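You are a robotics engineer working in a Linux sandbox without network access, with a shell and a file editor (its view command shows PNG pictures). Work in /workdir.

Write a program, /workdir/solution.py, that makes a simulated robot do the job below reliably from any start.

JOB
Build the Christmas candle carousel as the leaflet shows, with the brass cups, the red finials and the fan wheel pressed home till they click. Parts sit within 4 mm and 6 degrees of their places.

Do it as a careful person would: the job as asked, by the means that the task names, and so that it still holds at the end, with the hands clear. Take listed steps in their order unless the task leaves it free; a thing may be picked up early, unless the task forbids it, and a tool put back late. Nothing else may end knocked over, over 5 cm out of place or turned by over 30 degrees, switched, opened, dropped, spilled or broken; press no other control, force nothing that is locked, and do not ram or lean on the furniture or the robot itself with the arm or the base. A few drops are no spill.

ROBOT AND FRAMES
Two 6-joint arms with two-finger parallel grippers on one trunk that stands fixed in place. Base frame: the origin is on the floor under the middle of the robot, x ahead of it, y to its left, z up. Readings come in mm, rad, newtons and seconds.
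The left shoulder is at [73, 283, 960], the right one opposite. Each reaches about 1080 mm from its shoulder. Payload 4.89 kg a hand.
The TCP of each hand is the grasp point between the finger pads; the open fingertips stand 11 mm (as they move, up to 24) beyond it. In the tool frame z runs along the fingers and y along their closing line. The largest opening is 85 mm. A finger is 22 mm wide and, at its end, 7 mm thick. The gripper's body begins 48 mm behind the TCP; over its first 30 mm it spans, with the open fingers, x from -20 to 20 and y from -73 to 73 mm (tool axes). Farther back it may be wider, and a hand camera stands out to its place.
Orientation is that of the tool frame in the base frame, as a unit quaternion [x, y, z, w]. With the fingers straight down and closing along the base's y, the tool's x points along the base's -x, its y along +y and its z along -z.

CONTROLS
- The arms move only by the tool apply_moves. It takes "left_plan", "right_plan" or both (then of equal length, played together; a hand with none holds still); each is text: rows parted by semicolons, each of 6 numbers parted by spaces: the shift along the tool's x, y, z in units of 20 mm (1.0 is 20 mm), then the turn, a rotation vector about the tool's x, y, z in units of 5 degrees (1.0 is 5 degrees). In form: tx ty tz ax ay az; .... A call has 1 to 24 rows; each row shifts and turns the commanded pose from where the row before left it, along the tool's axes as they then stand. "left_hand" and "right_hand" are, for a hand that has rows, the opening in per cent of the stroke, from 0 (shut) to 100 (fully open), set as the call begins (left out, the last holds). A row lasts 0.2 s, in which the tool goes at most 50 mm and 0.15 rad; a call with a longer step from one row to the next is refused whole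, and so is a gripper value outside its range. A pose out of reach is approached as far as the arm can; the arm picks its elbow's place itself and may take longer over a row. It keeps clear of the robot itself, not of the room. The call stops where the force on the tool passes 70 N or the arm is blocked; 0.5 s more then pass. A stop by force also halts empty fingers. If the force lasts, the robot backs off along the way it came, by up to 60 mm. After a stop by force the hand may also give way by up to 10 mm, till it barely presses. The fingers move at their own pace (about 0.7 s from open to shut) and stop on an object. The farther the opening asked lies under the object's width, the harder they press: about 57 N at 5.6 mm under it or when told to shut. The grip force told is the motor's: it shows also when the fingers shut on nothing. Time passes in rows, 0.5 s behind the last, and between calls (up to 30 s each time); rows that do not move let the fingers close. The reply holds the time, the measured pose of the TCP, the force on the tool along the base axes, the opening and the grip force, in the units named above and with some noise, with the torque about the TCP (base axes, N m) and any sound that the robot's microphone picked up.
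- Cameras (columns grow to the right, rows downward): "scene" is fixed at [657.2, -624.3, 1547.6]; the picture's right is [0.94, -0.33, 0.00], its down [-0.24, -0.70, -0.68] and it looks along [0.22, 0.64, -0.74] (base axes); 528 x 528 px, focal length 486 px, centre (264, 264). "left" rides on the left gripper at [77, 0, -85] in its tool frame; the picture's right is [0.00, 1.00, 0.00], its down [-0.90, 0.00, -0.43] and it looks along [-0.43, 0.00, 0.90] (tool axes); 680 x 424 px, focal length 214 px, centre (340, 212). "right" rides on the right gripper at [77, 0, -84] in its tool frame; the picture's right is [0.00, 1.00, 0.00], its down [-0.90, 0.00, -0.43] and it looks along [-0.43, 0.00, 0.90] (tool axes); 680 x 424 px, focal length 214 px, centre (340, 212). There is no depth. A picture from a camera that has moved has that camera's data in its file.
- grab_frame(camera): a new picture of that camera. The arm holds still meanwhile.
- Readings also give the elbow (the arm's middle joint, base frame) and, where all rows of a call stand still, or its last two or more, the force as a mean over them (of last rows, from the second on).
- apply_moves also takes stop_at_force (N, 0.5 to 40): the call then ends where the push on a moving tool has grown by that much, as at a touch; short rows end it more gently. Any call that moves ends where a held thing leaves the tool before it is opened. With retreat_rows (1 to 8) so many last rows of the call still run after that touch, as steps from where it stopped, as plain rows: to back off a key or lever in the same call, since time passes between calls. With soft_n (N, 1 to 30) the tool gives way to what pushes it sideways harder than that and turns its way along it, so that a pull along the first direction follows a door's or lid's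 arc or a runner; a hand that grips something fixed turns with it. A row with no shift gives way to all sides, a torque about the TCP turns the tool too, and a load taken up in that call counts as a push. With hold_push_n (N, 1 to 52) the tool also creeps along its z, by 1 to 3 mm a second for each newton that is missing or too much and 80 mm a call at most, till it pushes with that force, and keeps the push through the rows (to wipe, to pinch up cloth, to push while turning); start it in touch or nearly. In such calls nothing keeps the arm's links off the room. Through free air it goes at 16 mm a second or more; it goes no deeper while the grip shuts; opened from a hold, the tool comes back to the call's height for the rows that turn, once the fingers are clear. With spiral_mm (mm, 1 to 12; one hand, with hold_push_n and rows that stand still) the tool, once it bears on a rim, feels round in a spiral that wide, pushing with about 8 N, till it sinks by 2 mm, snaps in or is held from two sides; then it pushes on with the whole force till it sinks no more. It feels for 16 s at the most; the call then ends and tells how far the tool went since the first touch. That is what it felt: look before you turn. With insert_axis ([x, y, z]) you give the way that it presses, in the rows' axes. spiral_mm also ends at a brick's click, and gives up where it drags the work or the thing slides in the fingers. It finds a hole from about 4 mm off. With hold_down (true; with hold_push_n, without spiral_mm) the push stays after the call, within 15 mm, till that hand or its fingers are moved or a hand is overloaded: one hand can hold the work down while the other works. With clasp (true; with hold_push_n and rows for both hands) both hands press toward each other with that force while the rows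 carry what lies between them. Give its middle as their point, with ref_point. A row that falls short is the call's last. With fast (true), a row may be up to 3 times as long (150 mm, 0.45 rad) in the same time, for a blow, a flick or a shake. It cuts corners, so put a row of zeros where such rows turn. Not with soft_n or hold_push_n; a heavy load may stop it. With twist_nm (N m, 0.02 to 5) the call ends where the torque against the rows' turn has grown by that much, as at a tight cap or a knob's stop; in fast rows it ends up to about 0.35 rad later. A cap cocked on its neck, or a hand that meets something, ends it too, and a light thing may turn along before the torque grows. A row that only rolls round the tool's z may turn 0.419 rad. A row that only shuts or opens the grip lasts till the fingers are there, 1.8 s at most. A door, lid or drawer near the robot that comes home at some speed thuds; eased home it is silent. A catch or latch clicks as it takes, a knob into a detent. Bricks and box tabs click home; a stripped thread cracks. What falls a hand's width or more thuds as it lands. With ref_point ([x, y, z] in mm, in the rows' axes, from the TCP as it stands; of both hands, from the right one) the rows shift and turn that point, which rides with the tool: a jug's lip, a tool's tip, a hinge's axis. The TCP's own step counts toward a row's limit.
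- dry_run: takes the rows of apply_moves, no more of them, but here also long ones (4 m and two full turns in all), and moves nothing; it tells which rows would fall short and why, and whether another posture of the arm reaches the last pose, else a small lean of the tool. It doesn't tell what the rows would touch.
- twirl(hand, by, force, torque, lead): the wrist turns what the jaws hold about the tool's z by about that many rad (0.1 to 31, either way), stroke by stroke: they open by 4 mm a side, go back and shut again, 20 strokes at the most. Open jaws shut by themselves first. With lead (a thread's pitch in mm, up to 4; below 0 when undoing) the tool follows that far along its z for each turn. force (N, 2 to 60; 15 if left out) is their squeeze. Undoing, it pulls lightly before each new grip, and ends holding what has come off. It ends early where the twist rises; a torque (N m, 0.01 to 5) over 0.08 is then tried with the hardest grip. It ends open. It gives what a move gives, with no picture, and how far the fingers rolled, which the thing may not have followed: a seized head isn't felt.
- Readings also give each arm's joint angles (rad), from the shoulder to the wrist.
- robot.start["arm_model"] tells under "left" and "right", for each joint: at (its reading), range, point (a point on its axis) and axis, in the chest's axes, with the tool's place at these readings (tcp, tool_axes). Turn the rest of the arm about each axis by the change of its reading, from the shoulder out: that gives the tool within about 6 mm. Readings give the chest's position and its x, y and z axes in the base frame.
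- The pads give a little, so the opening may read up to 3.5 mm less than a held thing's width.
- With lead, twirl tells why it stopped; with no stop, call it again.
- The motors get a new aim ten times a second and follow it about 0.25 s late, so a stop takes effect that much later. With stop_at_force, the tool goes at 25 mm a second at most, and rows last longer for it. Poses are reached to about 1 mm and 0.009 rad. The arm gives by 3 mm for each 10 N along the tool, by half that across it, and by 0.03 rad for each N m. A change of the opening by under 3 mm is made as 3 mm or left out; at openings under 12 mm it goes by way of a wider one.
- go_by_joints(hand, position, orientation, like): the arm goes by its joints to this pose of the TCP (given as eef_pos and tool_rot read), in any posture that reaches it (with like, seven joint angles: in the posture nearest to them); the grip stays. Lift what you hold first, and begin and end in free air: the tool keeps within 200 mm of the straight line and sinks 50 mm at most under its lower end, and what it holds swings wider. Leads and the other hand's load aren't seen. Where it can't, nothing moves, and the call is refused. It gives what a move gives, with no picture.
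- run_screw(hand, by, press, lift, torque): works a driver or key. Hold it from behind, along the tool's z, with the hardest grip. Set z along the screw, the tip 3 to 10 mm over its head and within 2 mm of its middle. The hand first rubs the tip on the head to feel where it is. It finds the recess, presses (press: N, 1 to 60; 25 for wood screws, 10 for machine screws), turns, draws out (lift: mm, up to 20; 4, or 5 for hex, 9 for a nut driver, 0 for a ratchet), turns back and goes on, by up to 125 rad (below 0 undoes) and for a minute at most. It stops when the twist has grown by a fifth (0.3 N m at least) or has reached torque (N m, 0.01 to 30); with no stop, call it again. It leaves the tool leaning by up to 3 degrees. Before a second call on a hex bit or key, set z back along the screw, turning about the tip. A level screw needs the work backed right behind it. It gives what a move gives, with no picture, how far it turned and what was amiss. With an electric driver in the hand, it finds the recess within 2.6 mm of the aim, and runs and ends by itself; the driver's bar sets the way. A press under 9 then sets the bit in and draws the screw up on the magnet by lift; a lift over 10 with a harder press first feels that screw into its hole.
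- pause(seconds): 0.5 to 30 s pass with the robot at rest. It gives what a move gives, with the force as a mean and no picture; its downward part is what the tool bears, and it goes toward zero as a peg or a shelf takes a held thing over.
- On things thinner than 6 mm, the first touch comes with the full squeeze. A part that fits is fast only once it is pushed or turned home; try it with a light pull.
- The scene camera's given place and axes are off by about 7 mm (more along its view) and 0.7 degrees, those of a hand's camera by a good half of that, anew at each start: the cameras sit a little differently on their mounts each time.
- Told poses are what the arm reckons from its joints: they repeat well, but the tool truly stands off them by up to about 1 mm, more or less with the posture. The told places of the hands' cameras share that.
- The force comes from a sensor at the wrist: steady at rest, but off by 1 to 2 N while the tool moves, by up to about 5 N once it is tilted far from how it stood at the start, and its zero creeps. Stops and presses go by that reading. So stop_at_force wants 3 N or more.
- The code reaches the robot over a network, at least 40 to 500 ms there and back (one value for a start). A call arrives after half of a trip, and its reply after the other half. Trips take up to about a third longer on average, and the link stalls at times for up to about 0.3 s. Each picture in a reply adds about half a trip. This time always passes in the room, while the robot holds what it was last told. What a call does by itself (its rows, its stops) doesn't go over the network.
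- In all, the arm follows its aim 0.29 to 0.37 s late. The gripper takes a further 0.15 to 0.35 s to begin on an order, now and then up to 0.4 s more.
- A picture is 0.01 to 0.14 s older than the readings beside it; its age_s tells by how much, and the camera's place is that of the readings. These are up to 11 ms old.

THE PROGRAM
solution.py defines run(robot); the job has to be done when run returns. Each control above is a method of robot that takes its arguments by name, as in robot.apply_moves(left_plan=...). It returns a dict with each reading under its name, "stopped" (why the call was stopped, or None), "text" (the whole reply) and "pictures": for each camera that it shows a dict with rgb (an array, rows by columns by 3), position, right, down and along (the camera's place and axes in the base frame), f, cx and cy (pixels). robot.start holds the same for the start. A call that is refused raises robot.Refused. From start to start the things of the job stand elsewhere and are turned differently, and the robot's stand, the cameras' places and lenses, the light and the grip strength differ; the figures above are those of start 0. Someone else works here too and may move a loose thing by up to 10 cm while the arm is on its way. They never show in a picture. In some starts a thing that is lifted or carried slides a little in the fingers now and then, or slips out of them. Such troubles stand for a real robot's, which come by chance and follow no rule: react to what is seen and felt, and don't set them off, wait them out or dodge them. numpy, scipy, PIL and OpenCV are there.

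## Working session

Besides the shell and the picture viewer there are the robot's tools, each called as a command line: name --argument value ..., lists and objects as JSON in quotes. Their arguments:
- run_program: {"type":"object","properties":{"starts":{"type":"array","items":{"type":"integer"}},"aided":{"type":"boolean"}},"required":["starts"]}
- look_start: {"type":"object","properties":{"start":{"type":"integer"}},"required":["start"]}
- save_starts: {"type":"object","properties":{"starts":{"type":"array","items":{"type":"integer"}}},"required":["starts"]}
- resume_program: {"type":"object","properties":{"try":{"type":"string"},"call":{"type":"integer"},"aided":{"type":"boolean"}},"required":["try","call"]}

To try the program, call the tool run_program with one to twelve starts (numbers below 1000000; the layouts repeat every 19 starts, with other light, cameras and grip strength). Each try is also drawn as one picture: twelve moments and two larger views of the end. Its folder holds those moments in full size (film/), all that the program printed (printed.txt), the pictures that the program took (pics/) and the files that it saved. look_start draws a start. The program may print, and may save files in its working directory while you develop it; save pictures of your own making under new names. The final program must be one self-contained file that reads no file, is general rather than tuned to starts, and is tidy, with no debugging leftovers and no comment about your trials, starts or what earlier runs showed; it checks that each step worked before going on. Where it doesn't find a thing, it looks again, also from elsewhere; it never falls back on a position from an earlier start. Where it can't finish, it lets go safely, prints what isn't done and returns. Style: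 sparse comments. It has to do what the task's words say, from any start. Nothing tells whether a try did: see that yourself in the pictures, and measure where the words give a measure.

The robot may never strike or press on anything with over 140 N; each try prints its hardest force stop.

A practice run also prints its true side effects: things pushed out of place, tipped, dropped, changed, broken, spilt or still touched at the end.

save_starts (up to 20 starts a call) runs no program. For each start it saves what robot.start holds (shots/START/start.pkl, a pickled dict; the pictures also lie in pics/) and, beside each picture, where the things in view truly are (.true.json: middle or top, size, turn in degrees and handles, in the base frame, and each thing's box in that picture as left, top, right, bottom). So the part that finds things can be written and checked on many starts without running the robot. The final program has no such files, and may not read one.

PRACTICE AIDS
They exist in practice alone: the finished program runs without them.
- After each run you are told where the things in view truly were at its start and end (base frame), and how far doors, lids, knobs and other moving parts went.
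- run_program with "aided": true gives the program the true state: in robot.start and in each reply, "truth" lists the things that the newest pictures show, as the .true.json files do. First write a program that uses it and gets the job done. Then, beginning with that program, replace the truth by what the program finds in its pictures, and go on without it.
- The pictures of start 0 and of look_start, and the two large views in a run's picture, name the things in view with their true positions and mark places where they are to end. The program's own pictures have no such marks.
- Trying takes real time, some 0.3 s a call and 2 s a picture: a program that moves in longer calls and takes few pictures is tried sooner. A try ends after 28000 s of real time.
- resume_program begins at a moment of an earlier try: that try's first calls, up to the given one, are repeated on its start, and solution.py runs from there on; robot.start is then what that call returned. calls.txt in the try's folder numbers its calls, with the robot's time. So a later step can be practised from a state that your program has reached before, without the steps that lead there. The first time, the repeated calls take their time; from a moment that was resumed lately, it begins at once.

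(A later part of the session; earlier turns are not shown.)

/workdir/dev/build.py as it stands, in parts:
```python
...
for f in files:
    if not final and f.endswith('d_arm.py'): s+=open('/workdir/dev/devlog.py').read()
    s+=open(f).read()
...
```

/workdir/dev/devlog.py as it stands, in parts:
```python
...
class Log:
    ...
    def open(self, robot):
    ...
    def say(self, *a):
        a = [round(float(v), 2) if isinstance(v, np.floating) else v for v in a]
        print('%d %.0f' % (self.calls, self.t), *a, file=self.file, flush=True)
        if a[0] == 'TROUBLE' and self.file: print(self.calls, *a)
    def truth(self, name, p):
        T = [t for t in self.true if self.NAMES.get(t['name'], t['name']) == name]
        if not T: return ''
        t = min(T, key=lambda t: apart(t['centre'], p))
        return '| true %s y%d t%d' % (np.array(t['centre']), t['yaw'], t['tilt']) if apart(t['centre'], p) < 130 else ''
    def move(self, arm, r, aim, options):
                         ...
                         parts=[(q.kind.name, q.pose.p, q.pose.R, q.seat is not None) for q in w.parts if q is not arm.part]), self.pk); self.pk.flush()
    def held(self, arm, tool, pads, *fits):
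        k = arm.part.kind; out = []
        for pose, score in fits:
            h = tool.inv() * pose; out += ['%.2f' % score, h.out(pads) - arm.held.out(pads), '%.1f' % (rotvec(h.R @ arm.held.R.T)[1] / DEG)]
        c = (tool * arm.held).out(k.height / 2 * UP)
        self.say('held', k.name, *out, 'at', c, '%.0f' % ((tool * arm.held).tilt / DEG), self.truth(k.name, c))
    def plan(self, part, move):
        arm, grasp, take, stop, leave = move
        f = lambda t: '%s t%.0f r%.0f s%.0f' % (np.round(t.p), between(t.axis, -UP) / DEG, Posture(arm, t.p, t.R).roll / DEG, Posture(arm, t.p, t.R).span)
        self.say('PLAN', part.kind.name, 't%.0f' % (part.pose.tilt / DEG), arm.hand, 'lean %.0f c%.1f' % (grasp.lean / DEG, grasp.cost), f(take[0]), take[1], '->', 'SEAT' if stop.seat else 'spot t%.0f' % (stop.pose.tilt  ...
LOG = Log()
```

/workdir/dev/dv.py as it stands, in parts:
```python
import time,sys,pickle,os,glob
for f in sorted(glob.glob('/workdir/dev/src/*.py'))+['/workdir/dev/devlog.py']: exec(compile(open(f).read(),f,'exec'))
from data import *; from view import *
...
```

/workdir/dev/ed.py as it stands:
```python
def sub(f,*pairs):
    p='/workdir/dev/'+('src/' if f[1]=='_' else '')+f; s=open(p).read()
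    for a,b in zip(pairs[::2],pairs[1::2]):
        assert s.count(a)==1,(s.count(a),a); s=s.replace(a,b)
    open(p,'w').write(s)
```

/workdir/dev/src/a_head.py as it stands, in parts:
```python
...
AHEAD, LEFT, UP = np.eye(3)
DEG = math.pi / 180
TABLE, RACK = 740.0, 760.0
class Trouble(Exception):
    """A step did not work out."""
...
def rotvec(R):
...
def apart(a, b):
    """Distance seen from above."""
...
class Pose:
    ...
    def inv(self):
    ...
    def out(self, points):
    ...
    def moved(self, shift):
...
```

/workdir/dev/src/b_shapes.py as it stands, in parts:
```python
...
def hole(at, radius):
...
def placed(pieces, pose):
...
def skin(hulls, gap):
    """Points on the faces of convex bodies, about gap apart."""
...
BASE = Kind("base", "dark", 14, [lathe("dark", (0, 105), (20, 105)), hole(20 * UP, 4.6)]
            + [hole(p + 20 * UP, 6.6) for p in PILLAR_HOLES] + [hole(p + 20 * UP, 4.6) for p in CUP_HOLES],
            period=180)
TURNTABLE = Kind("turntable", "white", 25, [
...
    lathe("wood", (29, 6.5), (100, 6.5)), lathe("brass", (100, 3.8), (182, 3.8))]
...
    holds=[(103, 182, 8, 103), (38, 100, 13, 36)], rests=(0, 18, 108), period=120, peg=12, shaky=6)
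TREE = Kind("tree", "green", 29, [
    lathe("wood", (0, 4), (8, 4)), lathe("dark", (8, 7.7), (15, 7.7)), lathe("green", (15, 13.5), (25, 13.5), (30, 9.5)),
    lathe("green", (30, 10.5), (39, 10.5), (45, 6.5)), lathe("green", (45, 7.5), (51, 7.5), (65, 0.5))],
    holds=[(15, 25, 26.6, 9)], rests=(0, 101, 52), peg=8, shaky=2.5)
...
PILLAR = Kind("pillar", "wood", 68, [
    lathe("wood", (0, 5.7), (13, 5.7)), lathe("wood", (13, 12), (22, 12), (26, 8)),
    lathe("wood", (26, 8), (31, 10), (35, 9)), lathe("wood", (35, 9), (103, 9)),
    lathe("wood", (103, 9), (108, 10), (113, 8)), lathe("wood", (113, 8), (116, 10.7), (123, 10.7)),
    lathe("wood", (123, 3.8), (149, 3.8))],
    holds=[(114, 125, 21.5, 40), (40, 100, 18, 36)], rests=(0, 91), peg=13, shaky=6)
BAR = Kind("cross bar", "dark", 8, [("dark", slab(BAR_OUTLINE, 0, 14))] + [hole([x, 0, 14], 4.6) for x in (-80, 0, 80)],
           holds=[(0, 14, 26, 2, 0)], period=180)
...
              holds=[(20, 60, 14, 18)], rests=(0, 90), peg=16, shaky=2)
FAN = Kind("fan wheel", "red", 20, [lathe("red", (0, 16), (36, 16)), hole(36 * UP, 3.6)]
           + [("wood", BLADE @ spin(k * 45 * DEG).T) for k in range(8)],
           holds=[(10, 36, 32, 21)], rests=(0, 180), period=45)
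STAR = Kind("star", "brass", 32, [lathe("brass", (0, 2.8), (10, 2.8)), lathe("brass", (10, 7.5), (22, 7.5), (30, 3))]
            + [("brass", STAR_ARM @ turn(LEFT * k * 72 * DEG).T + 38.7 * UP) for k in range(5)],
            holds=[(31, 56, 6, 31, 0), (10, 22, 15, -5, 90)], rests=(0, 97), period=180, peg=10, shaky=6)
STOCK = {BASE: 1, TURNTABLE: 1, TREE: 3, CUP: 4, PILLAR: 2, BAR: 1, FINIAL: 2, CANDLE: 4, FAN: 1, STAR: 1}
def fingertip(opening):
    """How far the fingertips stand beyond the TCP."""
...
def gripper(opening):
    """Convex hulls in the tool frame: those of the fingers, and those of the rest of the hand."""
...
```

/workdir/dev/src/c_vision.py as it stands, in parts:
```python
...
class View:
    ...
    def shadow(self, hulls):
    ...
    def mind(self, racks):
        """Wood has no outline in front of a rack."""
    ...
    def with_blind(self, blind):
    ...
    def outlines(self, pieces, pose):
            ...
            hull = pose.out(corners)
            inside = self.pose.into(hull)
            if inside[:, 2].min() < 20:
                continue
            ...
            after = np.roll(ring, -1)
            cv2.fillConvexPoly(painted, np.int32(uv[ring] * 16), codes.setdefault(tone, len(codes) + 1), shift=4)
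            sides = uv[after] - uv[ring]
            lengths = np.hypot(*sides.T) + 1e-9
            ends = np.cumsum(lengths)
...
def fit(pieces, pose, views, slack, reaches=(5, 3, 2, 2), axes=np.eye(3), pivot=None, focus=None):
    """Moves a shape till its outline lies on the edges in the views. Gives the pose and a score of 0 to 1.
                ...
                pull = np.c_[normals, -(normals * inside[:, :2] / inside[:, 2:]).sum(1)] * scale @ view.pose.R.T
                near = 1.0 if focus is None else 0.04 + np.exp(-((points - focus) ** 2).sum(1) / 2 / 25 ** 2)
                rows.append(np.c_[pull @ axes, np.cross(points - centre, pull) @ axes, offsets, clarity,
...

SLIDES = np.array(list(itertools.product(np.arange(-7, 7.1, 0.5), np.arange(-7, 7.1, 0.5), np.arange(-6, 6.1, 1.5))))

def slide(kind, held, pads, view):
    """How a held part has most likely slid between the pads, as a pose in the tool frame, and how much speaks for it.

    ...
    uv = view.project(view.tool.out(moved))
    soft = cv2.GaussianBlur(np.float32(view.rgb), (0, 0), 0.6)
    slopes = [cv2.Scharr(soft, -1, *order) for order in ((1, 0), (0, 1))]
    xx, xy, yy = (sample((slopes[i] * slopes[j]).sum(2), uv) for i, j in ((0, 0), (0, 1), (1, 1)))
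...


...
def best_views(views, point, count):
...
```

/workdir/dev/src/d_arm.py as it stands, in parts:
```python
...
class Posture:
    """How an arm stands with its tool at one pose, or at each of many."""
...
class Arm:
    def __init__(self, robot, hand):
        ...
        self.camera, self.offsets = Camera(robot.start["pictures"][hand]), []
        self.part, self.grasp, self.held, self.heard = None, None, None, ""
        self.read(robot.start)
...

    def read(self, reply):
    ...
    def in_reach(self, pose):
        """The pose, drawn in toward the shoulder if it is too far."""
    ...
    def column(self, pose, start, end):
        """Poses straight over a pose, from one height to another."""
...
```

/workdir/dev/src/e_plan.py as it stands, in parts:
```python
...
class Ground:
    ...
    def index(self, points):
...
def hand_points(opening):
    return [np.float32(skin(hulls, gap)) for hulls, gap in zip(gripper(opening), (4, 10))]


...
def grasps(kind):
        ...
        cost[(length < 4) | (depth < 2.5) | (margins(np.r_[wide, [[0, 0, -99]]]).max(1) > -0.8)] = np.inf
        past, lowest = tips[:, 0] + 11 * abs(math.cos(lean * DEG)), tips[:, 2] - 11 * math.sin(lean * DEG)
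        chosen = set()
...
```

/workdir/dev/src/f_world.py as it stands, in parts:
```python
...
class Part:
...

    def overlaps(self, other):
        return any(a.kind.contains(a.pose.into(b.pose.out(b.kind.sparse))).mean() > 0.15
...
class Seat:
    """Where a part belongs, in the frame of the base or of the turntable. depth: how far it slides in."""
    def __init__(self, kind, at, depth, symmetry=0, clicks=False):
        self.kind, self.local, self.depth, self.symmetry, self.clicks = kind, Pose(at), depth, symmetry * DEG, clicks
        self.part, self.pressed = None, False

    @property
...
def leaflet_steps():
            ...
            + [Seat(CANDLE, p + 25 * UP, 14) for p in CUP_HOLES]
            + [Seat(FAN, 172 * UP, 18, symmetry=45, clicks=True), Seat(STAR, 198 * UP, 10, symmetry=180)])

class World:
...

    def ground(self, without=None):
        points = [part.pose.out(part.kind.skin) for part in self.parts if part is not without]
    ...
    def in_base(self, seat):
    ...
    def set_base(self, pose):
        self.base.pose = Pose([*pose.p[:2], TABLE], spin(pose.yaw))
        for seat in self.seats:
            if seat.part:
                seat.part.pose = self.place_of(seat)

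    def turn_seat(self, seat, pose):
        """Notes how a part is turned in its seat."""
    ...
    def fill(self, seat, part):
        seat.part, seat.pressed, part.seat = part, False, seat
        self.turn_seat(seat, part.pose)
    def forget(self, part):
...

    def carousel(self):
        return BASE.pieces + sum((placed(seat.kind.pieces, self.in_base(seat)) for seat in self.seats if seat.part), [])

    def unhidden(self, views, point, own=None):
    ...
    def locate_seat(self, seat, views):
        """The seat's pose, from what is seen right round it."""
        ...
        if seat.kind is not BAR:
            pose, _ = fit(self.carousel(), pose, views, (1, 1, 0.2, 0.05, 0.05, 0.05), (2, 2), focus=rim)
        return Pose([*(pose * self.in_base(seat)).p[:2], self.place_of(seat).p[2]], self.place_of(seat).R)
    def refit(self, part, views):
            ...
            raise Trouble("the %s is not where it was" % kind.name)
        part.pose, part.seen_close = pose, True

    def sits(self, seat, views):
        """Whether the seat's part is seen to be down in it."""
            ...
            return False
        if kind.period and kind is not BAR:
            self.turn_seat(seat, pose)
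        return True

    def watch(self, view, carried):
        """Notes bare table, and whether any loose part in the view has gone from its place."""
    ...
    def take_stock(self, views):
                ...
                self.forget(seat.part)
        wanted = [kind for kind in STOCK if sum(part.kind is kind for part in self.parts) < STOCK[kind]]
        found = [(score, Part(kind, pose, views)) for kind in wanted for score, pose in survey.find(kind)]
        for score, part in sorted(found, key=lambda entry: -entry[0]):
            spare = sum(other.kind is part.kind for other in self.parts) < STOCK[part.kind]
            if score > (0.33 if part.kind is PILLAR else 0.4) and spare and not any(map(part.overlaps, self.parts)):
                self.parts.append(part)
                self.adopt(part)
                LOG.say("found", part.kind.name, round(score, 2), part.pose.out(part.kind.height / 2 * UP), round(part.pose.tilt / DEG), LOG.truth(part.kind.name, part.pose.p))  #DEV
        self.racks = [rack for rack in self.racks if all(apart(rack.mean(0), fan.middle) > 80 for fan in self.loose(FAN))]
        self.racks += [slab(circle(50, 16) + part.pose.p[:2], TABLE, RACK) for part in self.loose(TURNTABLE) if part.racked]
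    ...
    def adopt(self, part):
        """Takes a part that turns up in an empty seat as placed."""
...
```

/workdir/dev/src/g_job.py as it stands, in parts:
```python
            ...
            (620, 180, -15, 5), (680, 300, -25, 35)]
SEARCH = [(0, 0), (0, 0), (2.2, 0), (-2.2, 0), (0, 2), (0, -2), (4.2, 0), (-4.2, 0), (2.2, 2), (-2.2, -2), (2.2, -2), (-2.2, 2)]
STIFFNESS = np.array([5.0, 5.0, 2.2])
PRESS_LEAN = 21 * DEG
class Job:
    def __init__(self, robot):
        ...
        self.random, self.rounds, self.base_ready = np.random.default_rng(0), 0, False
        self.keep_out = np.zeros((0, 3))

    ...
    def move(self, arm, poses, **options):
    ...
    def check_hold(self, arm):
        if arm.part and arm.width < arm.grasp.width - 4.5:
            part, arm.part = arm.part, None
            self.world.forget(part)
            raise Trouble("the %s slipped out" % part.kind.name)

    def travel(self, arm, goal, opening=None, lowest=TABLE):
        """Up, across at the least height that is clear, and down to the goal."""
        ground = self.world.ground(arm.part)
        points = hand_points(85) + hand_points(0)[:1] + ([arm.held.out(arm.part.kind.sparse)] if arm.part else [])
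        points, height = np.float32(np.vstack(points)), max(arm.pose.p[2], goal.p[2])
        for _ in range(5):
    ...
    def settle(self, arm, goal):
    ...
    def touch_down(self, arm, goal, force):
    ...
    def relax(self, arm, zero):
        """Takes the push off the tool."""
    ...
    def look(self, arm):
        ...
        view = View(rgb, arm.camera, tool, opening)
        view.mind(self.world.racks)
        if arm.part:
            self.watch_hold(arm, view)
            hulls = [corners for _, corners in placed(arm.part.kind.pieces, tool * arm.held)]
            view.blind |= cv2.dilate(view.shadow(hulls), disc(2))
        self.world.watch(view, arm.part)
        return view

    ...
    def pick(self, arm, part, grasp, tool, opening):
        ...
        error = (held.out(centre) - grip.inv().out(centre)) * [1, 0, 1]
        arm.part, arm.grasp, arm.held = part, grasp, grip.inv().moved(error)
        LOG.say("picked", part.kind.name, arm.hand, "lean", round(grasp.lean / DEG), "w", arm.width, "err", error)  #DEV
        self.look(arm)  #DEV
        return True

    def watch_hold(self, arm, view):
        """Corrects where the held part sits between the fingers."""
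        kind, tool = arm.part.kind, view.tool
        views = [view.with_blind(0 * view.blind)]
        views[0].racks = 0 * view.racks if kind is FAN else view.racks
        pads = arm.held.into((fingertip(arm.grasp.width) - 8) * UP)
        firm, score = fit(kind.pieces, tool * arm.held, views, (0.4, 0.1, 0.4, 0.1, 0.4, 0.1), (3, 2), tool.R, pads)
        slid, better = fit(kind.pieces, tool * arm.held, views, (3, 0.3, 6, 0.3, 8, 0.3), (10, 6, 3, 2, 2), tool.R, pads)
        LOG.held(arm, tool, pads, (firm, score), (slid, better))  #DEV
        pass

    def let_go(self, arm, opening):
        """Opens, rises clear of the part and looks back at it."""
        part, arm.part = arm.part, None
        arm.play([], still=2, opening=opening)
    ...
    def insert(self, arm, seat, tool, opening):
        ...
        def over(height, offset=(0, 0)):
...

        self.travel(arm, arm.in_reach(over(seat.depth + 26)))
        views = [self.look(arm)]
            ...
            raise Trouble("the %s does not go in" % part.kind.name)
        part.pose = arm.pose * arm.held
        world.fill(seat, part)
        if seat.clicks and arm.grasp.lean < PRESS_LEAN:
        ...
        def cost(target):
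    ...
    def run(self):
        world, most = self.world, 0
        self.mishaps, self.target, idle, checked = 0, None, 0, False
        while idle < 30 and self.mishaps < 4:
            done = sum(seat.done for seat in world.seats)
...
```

```bash
cd /workdir/dev; python3 - <<'E'
from ed import sub
sub('c_vision.py','''            sides = uv[after] - uv[ring]
''','''            if not tone:
                continue
            sides = uv[after] - uv[ring]
''','np.exp(-((points - focus) ** 2).sum(1) / 2 / 25 ** 2)','np.exp(-((points - focus) ** 2).sum(1) / 2 / 9 ** 2)','else 0.04 + np.exp','else 0.01 + np.exp',
'np.arange(-6, 6.1, 1.5))))','np.arange(-6, 6.1, 2))))',
'''    soft = cv2.GaussianBlur(np.float32(view.rgb), (0, 0), 0.6)
''','''    soft = cv2.GaussianBlur(np.float32(view.rgb), (0, 0), 0.6)
''')
sub('e_plan.py','''    return [np.float32(skin(hulls, gap)) for hulls, gap in zip(gripper(opening), (4, 10))]
''','''    fingers, rest = gripper(opening)
    palm = skin(rest[2:3], 5)
    return [np.float32(skin(fingers, 4)), np.float32(np.r_[skin(rest, 10), palm[palm[:, 2] > -60]])]
''','''        past, lowest = tips''','''        x, _, z = ((kind.height * UP - tips[:, None]) @ R).T[:, 0]
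        cost[(z < -43 - fingertip(width)) & (abs(x) < 22)] = np.inf
        past, lowest = tips''')
sub('f_world.py','Seat(FAN, 172 * UP, 18, symmetry=45, clicks=True), Seat(STAR, 198 * UP, 10, symmetry=180)','Seat(FAN, 174.5 * UP, 15.5, symmetry=45, clicks=True), Seat(STAR, 200 * UP, 10, symmetry=180)',
'''    def overlaps(self''','''    def land(self):
        """Makes the height exact if it is nearly that of the table or of a rack's hole."""
        lowest = self.pose.out(self.kind.corners)[:, 2].min()
        floor = RACK - self.kind.peg if self.racked else TABLE
        if abs(floor - lowest) < 3.5 and self.kind is not TURNTABLE:
            self.pose = self.pose.moved((floor - lowest) * UP)

    def overlaps(self''',
'self.part, self.pressed = None, False\n','self.part, self.pressed, self.seen = None, False, False\n',
'seat.part, seat.pressed, part.seat = part, False, seat','seat.part, seat.pressed, seat.seen, part.seat = part, False, False, seat',
'''    def carousel(self):
        return BASE.pieces + sum((placed(seat.kind.pieces, self.in_base(seat)) for seat in self.seats if seat.part), [])
''','''    def carousel(self, turning=False):
        """What is built, in the base's frame. Unless asked for, the pieces that turn have no colour and only hide."""
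        pieces = list(BASE.pieces)
        for seat in filter(lambda seat: seat.part, self.seats):
            for tone, corners in placed(seat.kind.pieces, self.in_base(seat)):
                turns = seat.kind in (TURNTABLE, TREE, FAN, STAR) and apart(corners.mean(0), (0, 0)) > 3
                pieces.append(("" if turns and not turning else tone, corners))
        return pieces
''',
'fit(self.carousel(), pose, views, (1, 1, 0.2, 0.05, 0.05, 0.05), (2, 2), focus=rim)','fit(self.carousel(True), pose, views, (2, 2, 0.05, 0.01, 0.01, 0.01), (4, 2, 2), focus=rim)\n            LOG.say("hole", pose.p - self.base.pose.p)  #DEV',
'''        part.pose, part.seen_close = pose, True
''','''        part.pose, part.seen_close = pose, True
        part.land()
''',
'''        if kind.period and kind is not BAR:
            self.turn_seat(seat, pose)
        return True
''','''        if kind.period and kind is not BAR:
            self.turn_seat(seat, pose)
        seat.seen = True
        return True
''',
'''        for seat in self.seats:
            if seat.part and not self.sits(seat, best_views(views, seat.part.middle, 7)):
                self.forget(seat.part)
''','''        hidden = {}
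        for seat in filter(lambda seat: seat.part, self.seats):
            if not self.sits(seat, best_views(views, seat.part.middle, 7)) and not (seat.pressed and seat.seen):
                if seat.seen:
                    hidden[seat] = seat.part
                self.forget(seat.part)
''',
'''            spare = sum(other.kind is part.kind for other in self.parts) < STOCK[part.kind]
            if score > (0.33 if part.kind is PILLAR else 0.4) and spare and not any(map(part.overlaps, self.parts)):
''','''            spare = self.lacking(part.kind) - (score < 0.52) * sum(seat.kind is part.kind for seat in hidden)
            if score > (0.33 if part.kind is PILLAR else 0.4) and spare > 0 and not any(map(part.overlaps, self.parts)):
''',
'wanted = [kind for kind in STOCK if sum(part.kind is kind for part in self.parts) < STOCK[kind]]','wanted = filter(self.lacking, STOCK)',
'''        self.racks = [rack for rack in self.racks if all''','''        # A part that was seen in its seat before and turns up nowhere else is only hard to see.
        for seat, part in hidden.items():
            if not seat.part and self.lacking(seat.kind):
                seat.part = part
                self.parts.append(part)
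        self.racks = [rack for rack in self.racks if all''',
'''    def ground(self''','''    def lacking(self, kind):
        return STOCK[kind] - sum(part.kind is kind for part in self.parts)

    def ground(self''',
'''                self.parts.append(part)
                self.adopt(part)
''','''                part.land()
                self.parts.append(part)
                self.adopt(part)
''')
s=open('src/g_job.py').read()
def cut(a,b,new):
    global s
    i=s.index(a); j=s.index(b,i); s=s[:i]+new+s[j:]
cut('    def watch_hold(','    def let_go(','''    def watch_hold(self, arm, view):
        """Corrects where the held part sits between the fingers."""
        kind, foot = arm.part.kind, (view.tool * arm.held).p
        if kind is CANDLE:
            return
        taller = [corners for part in self.world.parts if part is not arm.part
                  for _, corners in placed(part.kind.pieces, part.pose) if corners[:, 2].max() > foot[2] + 5]
        pads = (fingertip(arm.width) - 8) * UP
        shift, evidence = slide(kind, arm.held, pads, view.with_blind(view.shadow(taller)))
        LOG.held(arm, view.tool, pads, shift, evidence)  #DEV
        if evidence > 0.045:
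            arm.held = shift * arm.held

''')
cut('        self.travel(arm, arm.in_reach(over(seat.depth + 26)))','        part.pose = arm.pose * arm.held\n        world.fill','''        def height():
            return (arm.pose * arm.held).p[2] - place.p[2]

        self.travel(arm, arm.in_reach(over(seat.depth + 24)))
        for offset in SEARCH:
            place = world.locate_seat(seat, [self.look(arm)])
            if Posture(arm, over(0).p, over(0).R).span > 808:
                raise Trouble("the seat of the %s is out of reach" % part.kind.name)
            self.move(arm, [over(seat.depth + 6, offset)], step=7, still=1)
            self.settle(arm, over(seat.depth + 4.5, offset))
            zero, arm.heard = arm.force, ""
            LOG.say("aim", offset, (arm.pose * arm.held).p - place.p)  #DEV
            self.touch_down(arm, over(-5, offset), 8)
            if 3 < height() < seat.depth - 1.8:
                LOG.say("wedged", height())  #DEV
                self.touch_down(arm, arm.pose.moved(-(height() + 8) * UP), 16)
            LOG.say("touch", part.kind.name, (arm.pose * arm.held).p - place.p, "F", arm.force - zero)  #DEV
            if height() < min(0.55 * seat.depth, 12):
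                break
            # Meeting the rim early shows that the part has slid down in the fingers.
            if 1.5 < height() - seat.depth < 8:
                arm.held = arm.held.moved((seat.depth - height()) * arm.pose.R[2])
            self.relax(arm, zero)
            self.move(arm, arm.column(arm.pose, arm.pose.p[2], over(seat.depth + 24).p[2]), step=9, still=1)
        else:
            raise Trouble("the %s does not go in" % part.kind.name)
''')
cut('SEARCH = ','STIFFNESS','''SEARCH = [(0, 0), (0, 0), (2, 0), (-2, 0), (1, 1.7), (-1, -1.7), (1, -1.7), (-1, 1.7), (4, 0), (-4, 0), (6, 0), (-6, 0)]
''')
open('src/g_job.py','w').write(s)
sub('g_job.py','''        if arm.part and arm.width < arm.grasp.width - 4.5:
            part, arm.part = arm.part, None
            self.world.forget(part)
            raise Trouble("the %s slipped out" % part.kind.name)
''','''        part = arm.part
        if part and arm.width < 2.5:
            arm.part = None
            self.world.forget(part)
            raise Trouble("the %s slipped out" % part.kind.name)
        if part and abs(arm.width - arm.gripped) > 2:
            arm.gripped = arm.width
            raise Trouble("the %s has shifted in the fingers" % part.kind.name)
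''','arm.part, arm.grasp, arm.held = part, grasp, grip.inv().moved(error)','arm.part, arm.grasp, arm.held, arm.gripped = part, grasp, grip.inv().moved(error), arm.width',
'        self.look(arm)  #DEV\n','',
'''        view.mind(self.world.racks)
        if arm.part:
            self.watch_hold(arm, view)
''','''        if arm.part:
            self.watch_hold(arm, view)
''','''        self.world.watch(view, arm.part)
''','''        view.mind(self.world.racks)
        self.world.watch(view, arm.part)
''',
'self.keep_out = np.zeros((0, 3))','self.keep_out, self.target, self.mishaps = np.zeros((0, 3)), None, 0',
'''        world, most = self.world, 0
        self.mishaps, self.target, idle, checked = 0, None, 0, False
''','''        world, most, idle, checked = self.world, 0, 0, False
''')
sub('d_arm.py','self.part, self.grasp, self.held, self.heard = None, None, None, ""','self.part, self.grasp, self.held, self.gripped, self.heard = None, None, None, 0.0, ""')
s=open('devlog.py').read()
cut('    def held(','    def plan(','''    def held(self, arm, tool, pads, shift, evidence):
        k = arm.part.kind; c = (tool * arm.held).out(k.height / 2 * UP)
        self.say('slid' if evidence > 0.045 else 'held', k.name, '%.3f' % evidence, shift.out(pads) - pads, '%.0f' % (rotvec(shift.R)[1] / DEG), 'at', c, self.truth(k.name, c))
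''')
s=s.replace("print('%d %.0f' % (self.calls, self.t)","print('%d %.0f' % (self.calls, time.process_time())").replace("apart(t['centre'], p) < 130","apart(t['centre'], p) < 45")
open('devlog.py','w').write(s)
E
cat fake.py | head -60
```

```text
from dv import *
class Robot:
    def __init__(s):
        s.start=pickle.load(open('/workdir/shots/0/start.pkl','rb')); s.r={k:v for k,v in s.start.items()}; s.r['t']=0; s.bad=0
        s.P={h:Pose(s.r[h+'_eef_pos'],Rotation.from_quat(s.r[h+'_tool_rot']).as_matrix()) for h in HANDS}
    def apply_moves(s,**k):
        for a in s.job.arms:
            h=a.hand
            if h+'_plan' in k:
                for row in k[h+'_plan'].split(';'):
                    v=np.array(row.split(),float); assert norm(v[:3])*20<50 and norm(v[3:])*5*DEG<.15
                    s.P[h]=s.P[h]*Pose(v[:3]*20,turn(v[3:]*5*DEG)); s.r['t']+=.2
                    q=Posture(a,s.P[h].p,s.P[h].R)
                    if q.span>812 or q.forward<200 or abs(q.roll)>3.03: s.bad+=1; LOG.say('BAD',s.P[h].p,q.span,q.forward,q.roll)
                s.r[h+'_eef_pos']=s.P[h].p; s.r[h+'_tool_rot']=Rotation.from_matrix(s.P[h].R).as_quat(); s.r['t']+=.9; LOG.t=s.r['t']
        return s.r
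class Fake(Job):
    def check_hold(s,arm): pass
    def look_round(s):
        if s.rounds and not all(x.done for x in s.world.seats): raise KeyError('stuck')
        if not s.rounds:
            w=s.world; w.take_stock(s.views)
        s.rounds+=1; s.world.stale=False
    def look(s,arm): return None
    def pick(s,arm,part,grasp,tool,o):
        s.make_way(arm); s.travel(arm,arm.in_reach(tool.moved(50*UP))); s.move(arm,[tool]); s.n+=1
        arm.part,arm.grasp,arm.held=part,grasp,tool.inv()*part.pose; return True
    def set_down(s,arm,tool,o):
        s.travel(arm,arm.in_reach(tool.moved(25*UP))); s.move(arm,[tool]); p=tool*arm.held; arm.part.pose=p.moved((TABLE-p.out(arm.part.kind.corners)[:,2].min())*UP); s.let_go(arm,o)
    def insert(s,arm,seat,tool,o):
        s.travel(arm,arm.in_reach(tool.moved((seat.depth+26)*UP))); s.move(arm,[tool]); arm.part.pose=tool*arm.held; s.world.fill(seat,arm.part); seat.pressed=arm.grasp.lean<PRESS_LEAN; s.let_go(arm,o)
    def press(s,arm,seat,zero): seat.pressed=True; LOG.say('again',seat.kind.name,arm.hand,round(arm.grasp.lean/DEG))
def world_of(run):
    f='/workdir/dev/cache/%s.pkl'%run
    if not os.path.exists(f):
        L=load(run); V=views_of(L); w=World(); w.take_stock(V); S=w.survey
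        os.makedirs('/workdir/dev/cache',exist_ok=True)
        pickle.dump(dict(parts=[(p.kind.name,p.pose.p,p.pose.R) for p in w.parts],racks=w.racks,fixed=w.fixed,bare=S.bare,table=S.table),open(f,'wb'))
    d=pickle.load(open(f,'rb')); w=World(); w.parts=[Part(KINDS[n],Pose(p,R)) for n,p,R in d['parts']]; w.base=[p for p in w.parts if p.kind is BASE][0]
    w.racks,w.fixed=d['racks'],d['fixed']; w.survey=Survey.__new__(Survey); w.survey.bare,w.survey.table=d['bare'],d['table']; w.stale=False
    w.locate_carousel=lambda v:None; w.sits=lambda *a:True
    return w
if __name__=='__main__':
    for k in map(int,sys.argv[1:]):
        run=[r for r in survey_sets() if int(r[-2:])%19==k][0]
        LOG.file=open('/workdir/dev/cache_%d.txt'%k,'w'); LOG.move=lambda *a:None
        w=world_of(run); r=Robot(); j=Fake(r); r.job=j; j.world=w; j.rounds=1; j.n=0; t0=time.time()
        try: j.run(); msg=''
        except KeyError as e: msg='STUCK'
        print(k,msg,'parts',len(w.parts),'carries',j.n,'bad',r.bad,'sim %.0f'%r.r['t'],'cpu %.0f'%(time.time()-t0),flush=True)
```

```bash
cd /workdir/dev; wc -l src/*; cat src/a_head.py src/b_shapes.py
```

```text
  118 src/a_head.py
  148 src/b_shapes.py
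  410 src/c_vision.py
  126 src/d_arm.py
  176 src/e_plan.py
  275 src/f_world.py
  500 src/g_job.py
 1753 total
"""Builds the candle carousel in the leaflet's order. Lengths are in mm, angles in rad."""
import copy
import functools
import itertools
import math

import cv2
import numpy as np
from scipy import ndimage
from scipy.optimize import least_squares, linear_sum_assignment
from scipy.spatial import ConvexHull, cKDTree
from scipy.spatial.transform import Rotation

cv2.setNumThreads(1)

HANDS = ("left", "right")
AHEAD, LEFT, UP = np.eye(3)
DEG = math.pi / 180
TABLE, RACK = 740.0, 760.0


class Trouble(Exception):
    """A step did not work out."""


# ---------------------------------------------------------------- geometry

def norm(v):
    return float(np.linalg.norm(v))


def unit(v):
    return np.asarray(v, float) / max(norm(v), 1e-9)


def turn(rotvec):
    return cv2.Rodrigues(np.asarray(rotvec, float))[0]


def rotvec(R):
    return Rotation.from_matrix(R).as_rotvec()


def spin(angle):
    return turn(UP * angle)


def level(angle):
    return np.array([math.cos(angle), math.sin(angle), 0.0])


def bearing(v):
    return math.atan2(v[1], v[0])


def wrap(angle, period=2 * math.pi):
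    return (angle + period / 2) % period - period / 2


def between(a, b):
    return math.acos(np.clip(unit(a) @ unit(b), -1, 1))


def apart(a, b):
    """Distance seen from above."""
    return math.hypot(a[0] - b[0], a[1] - b[1])


def swing(a, b):
    """The least rotation that takes direction a to direction b."""
    axis = np.cross(a, b)
    if norm(axis) < 1e-9:
        axis = np.cross(a, [0.3, 0.5, 0.8])
    return turn(unit(axis) * between(a, b))


class Pose:
    def __init__(self, p, R=None):
        self.p = np.array(p, float)
        self.R = np.eye(3) if R is None else np.array(R, float)

    def __mul__(self, other):
        return Pose(self.p + self.R @ other.p, self.R @ other.R)

    def inv(self):
        return Pose(-self.p @ self.R, self.R.T)

    def out(self, points):
        return np.asarray(points, float) @ self.R.T + self.p

    def into(self, points):
        return (np.asarray(points, float) - self.p) @ self.R

    def moved(self, shift):
        return Pose(self.p + shift, self.R)

    def turned(self, R, about):
        return Pose(about + R @ (self.p - about), R @ self.R)

    def toward(self, other, share):
        return Pose(self.p + share * (other.p - self.p), self.R @ turn(share * rotvec(self.R.T @ other.R)))

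    def angle_to(self, other):
        return norm(rotvec(self.R.T @ other.R))

    @property
    def axis(self):
        return self.R[:, 2]

    @property
    def tilt(self):
        return between(self.axis, UP)

    @property
    def yaw(self):
        return bearing(self.R[:, 0])


# ---------------------------------------------------------------- shapes: lists of (colour, corners of a convex piece)

def circle(radius, count):
    angles = np.arange(count) * 2 * math.pi / count
    return np.c_[np.cos(angles), np.sin(angles)] * radius * 2 / (1 + math.cos(math.pi / count))


def slab(outline, *heights):
    return np.array([[x, y, z] for z in heights for x, y in outline], float)


def box(xs, ys, zs):
    return np.array(list(itertools.product(xs, ys, zs)), float)


def lathe(tone, *profile):
    count = 20 if max(r for _, r in profile) < 20 else 72
    return tone, np.vstack([slab(circle(r, count), z) for z, r in profile])


def hole(at, radius):
    return "black", slab(circle(radius, 20), 0) + at


def placed(pieces, pose):
    return [(tone, pose.out(corners)) for tone, corners in pieces]


def skin(hulls, gap):
    """Points on the faces of convex bodies, about gap apart."""
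    points = []
    for corners in hulls:
        for a, b, c in corners[ConvexHull(corners, qhull_options="QJ").simplices]:
            n = int(max(norm(b - a), norm(c - a), norm(c - b)) / gap * 1.4) + 1
            i, j = np.triu_indices(n + 1)
            points.append(a + np.outer(i, b - a) / n + np.outer(j - i, c - a) / n)
    points = np.vstack(list(hulls) + points)
    return points[np.unique(np.round(points / gap), axis=0, return_index=True)[1]]


class Kind:
    """A sort of part. Its frame has the origin at its foot and z along its upright axis.

    holds: the stretches to grip, as (lowest z, highest z, width, z that the pads stay above), and for one that
    isn't round the closing line's angle to y. rests: the tilts in degrees at which it may come to rest.
    period: the turn about z that leaves it looking the same, 0 if round. peg: how far it sinks into a hole.
    shaky: how unwelcome it is to stand it on the table.
    """

    def __init__(self, name, tone, middle, pieces, holds=(), rests=(0,), period=0, peg=0, shaky=0):
        self.name, self.tone, self.middle, self.pieces = name, tone, np.array([0, 0, middle], float), pieces
        self.holds, self.rests, self.period, self.peg, self.shaky = holds, rests, period * DEG, peg, shaky
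        self.flat = any(len(hold) > 4 for hold in holds)
        solid = [corners for tone, corners in pieces if tone != "black"]
        self.corners = np.vstack(solid)
        self.radius = np.hypot(*self.corners[:, :2].T).max()
        self.height = self.corners[:, 2].max()
        self.skin = skin(solid, 2.0)
        self.sparse = skin(solid, 6.0)
        self.faces = [ConvexHull(corners).equations for corners in solid]

    def contains(self, points):
        return np.any([(points @ faces[:, :3].T + faces[:, 3]).max(1) < 1 for faces in self.faces], 0)

    def resting(self, at, tilt, heading, floor=TABLE):
        """The pose with the middle over a point and the lowest corner on a floor."""
        R = spin(heading) @ turn(AHEAD * tilt * DEG)
        p = np.array([at[0], at[1], 0]) - R @ self.middle
        p[2] = floor - (self.corners @ R[2]).min()
        return Pose(p, R)

    def stances(self, at):
        """The ways it may rest over a point: (pose, what speaks for it beforehand)."""
        for tilt in self.rests:
            usual = 0.05 if tilt == self.rests[0] else -0.1 if tilt == 180 or self.height > 100 and tilt > 45 else 0
            floors = [(TABLE, 0)] + [(RACK, -0.05)] * (self is not BASE)
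            floors += [(RACK - self.peg, 0.1 * (self.tone in ("wood", "red")))] * (self.peg > 0 and not tilt)
            headings = range(0, 360, 30) if tilt % 180 else range(0, 180, 15) if self.flat else [0]
            for (floor, bonus), heading in itertools.product(floors, headings):
                yield self.resting(at, tilt, heading * DEG, floor), usual + bonus


PILLAR_HOLES = [level(a * DEG) * 80 for a in (0, 180)]
CUP_HOLES = [level(a * DEG) * 84 for a in (55, 125, 235, 305)]
TREE_HOLES = [level(a * DEG) * 35 for a in (90, 210, 330)]
BLADE = np.array([[r, s * w, 12 + 0.53 * s * w + dz] for r, w in ((14, 4), (77, 18), (87, 13), (91, 4))
                  for s in (-1, 1) for dz in (-1, 1)])
STAR_ARM = np.array([[x, y, z] for x, z in ((0, 21), (5.3, 7.3), (0, -3), (-5.3, 7.3)) for y in (-3, 3)])
BAR_OUTLINE = np.vstack([circle(13, 24) + [x, 0] for x in (-82, 82)])

BASE = Kind("base", "dark", 14, [lathe("dark", (0, 105), (20, 105)), hole(20 * UP, 4.6)]
            + [hole(p + 20 * UP, 6.6) for p in PILLAR_HOLES] + [hole(p + 20 * UP, 4.6) for p in CUP_HOLES],
            period=180)
TURNTABLE = Kind("turntable", "white", 25, [
    lathe("brass", (0, 3.7), (12, 3.7)), lathe("brass", (12, 15.5), (16, 15.5)), lathe("white", (16.5, 52), (28.8, 52)),
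    lathe("wood", (29, 6.5), (100, 6.5)), lathe("brass", (100, 3.8), (182, 3.8))]
    + [hole(p + 28.8 * UP, 4.6) for p in TREE_HOLES],
    holds=[(103, 182, 8, 103), (38, 100, 13, 36)], rests=(0, 18, 108), period=120, peg=12, shaky=6)
TREE = Kind("tree", "green", 29, [
    lathe("wood", (0, 4), (8, 4)), lathe("dark", (8, 7.7), (15, 7.7)), lathe("green", (15, 13.5), (25, 13.5), (30, 9.5)),
    lathe("green", (30, 10.5), (39, 10.5), (45, 6.5)), lathe("green", (45, 7.5), (51, 7.5), (65, 0.5))],
    holds=[(15, 25, 26.6, 9)], rests=(0, 101, 52), peg=8, shaky=2.5)
CUP = Kind("cup", "brass", 18, [
    lathe("brass", (0, 3.8), (10, 3.8)), lathe("brass", (10, 8), (12.6, 14.9), (13.7, 14.9)),
    lathe("brass", (13, 10.4), (28.6, 10.4)), hole(28.4 * UP, 7.3)],
    holds=[(14, 29, 20.8, 15)], rests=(0, 48, 105, 180), peg=10, shaky=1)
PILLAR = Kind("pillar", "wood", 68, [
    lathe("wood", (0, 5.7), (13, 5.7)), lathe("wood", (13, 12), (22, 12), (26, 8)),
    lathe("wood", (26, 8), (31, 10), (35, 9)), lathe("wood", (35, 9), (103, 9)),
    lathe("wood", (103, 9), (108, 10), (113, 8)), lathe("wood", (113, 8), (116, 10.7), (123, 10.7)),
    lathe("wood", (123, 3.8), (149, 3.8))],
    holds=[(114, 125, 21.5, 40), (40, 100, 18, 36)], rests=(0, 91), peg=13, shaky=6)
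BAR = Kind("cross bar", "dark", 8, [("dark", slab(BAR_OUTLINE, 0, 14))] + [hole([x, 0, 14], 4.6) for x in (-80, 0, 80)],
           holds=[(0, 14, 26, 2, 0)], period=180)
FINIAL = Kind("finial", "red", 11, [
    lathe("red", (0, 10), (14, 10), (18, 5.5)), lathe("red", (16, 5), (21, 7), (25, 5.5), (27, 2.5))],
    holds=[(0, 14, 20, -1)], rests=(90, 0))
CANDLE = Kind("candle", "red", 34, [lathe("red", (0, 7), (60, 7), (67.5, 2.5))],
              holds=[(20, 60, 14, 18)], rests=(0, 90), peg=16, shaky=2)
FAN = Kind("fan wheel", "red", 20, [lathe("red", (0, 16), (36, 16)), hole(36 * UP, 3.6)]
           + [("wood", BLADE @ spin(k * 45 * DEG).T) for k in range(8)],
           holds=[(10, 36, 32, 21)], rests=(0, 180), period=45)
STAR = Kind("star", "brass", 32, [lathe("brass", (0, 2.8), (10, 2.8)), lathe("brass", (10, 7.5), (22, 7.5), (30, 3))]
            + [("brass", STAR_ARM @ turn(LEFT * k * 72 * DEG).T + 38.7 * UP) for k in range(5)],
            holds=[(31, 56, 6, 31, 0), (10, 22, 15, -5, 90)], rests=(0, 97), period=180, peg=10, shaky=6)
STOCK = {BASE: 1, TURNTABLE: 1, TREE: 3, CUP: 4, PILLAR: 2, BAR: 1, FINIAL: 2, CANDLE: 4, FAN: 1, STAR: 1}


def fingertip(opening):
    """How far the fingertips stand beyond the TCP."""
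    return 24.3 - 57.15 + math.sqrt(57.15 ** 2 - (opening / 2 - 5.5) ** 2)


def gripper(opening):
    """Convex hulls in the tool frame: those of the fingers, and those of the rest of the hand."""
    s, tip = opening / 2, fingertip(opening)
    fingers = [box((-11, 11), (s, s + 7.3), (tip - 38, tip)), box((-7.5, 7.5), (s + 7, s + 13.5), (tip - 40, tip - 6))]
    links = [(s, tip - 38), (s + 27, tip - 39), (s + 33, tip - 47), (62 + 0.13 * opening, -62 - 0.35 * opening),
             (38, -92), (6, -78)]
    linkage = np.array([[x, y, z] for y, z in links for x in (-18, 18)])
    palm = np.vstack([box((-14, 14), (-22, 22), [-48]), box((-20, 20), (-42, 42), (-75, -103))])
    lens = np.array([[x, y, z] for x, z in ((62, -96), (88, -83), (100, -107), (73, -119), (36, -126), (36, -112))
                     for y in (-14, 14)], float)
    body = lathe("", (-101, 38), (-165, 38), (-170, 43), (-240, 43))[1]
    rest = [linkage, linkage * [1, -1, 1], palm, lens, box((-56, -32), (-17, 17), (-122, -84)), body]
    return fingers + [f * [1, -1, 1] for f in fingers], rest
```

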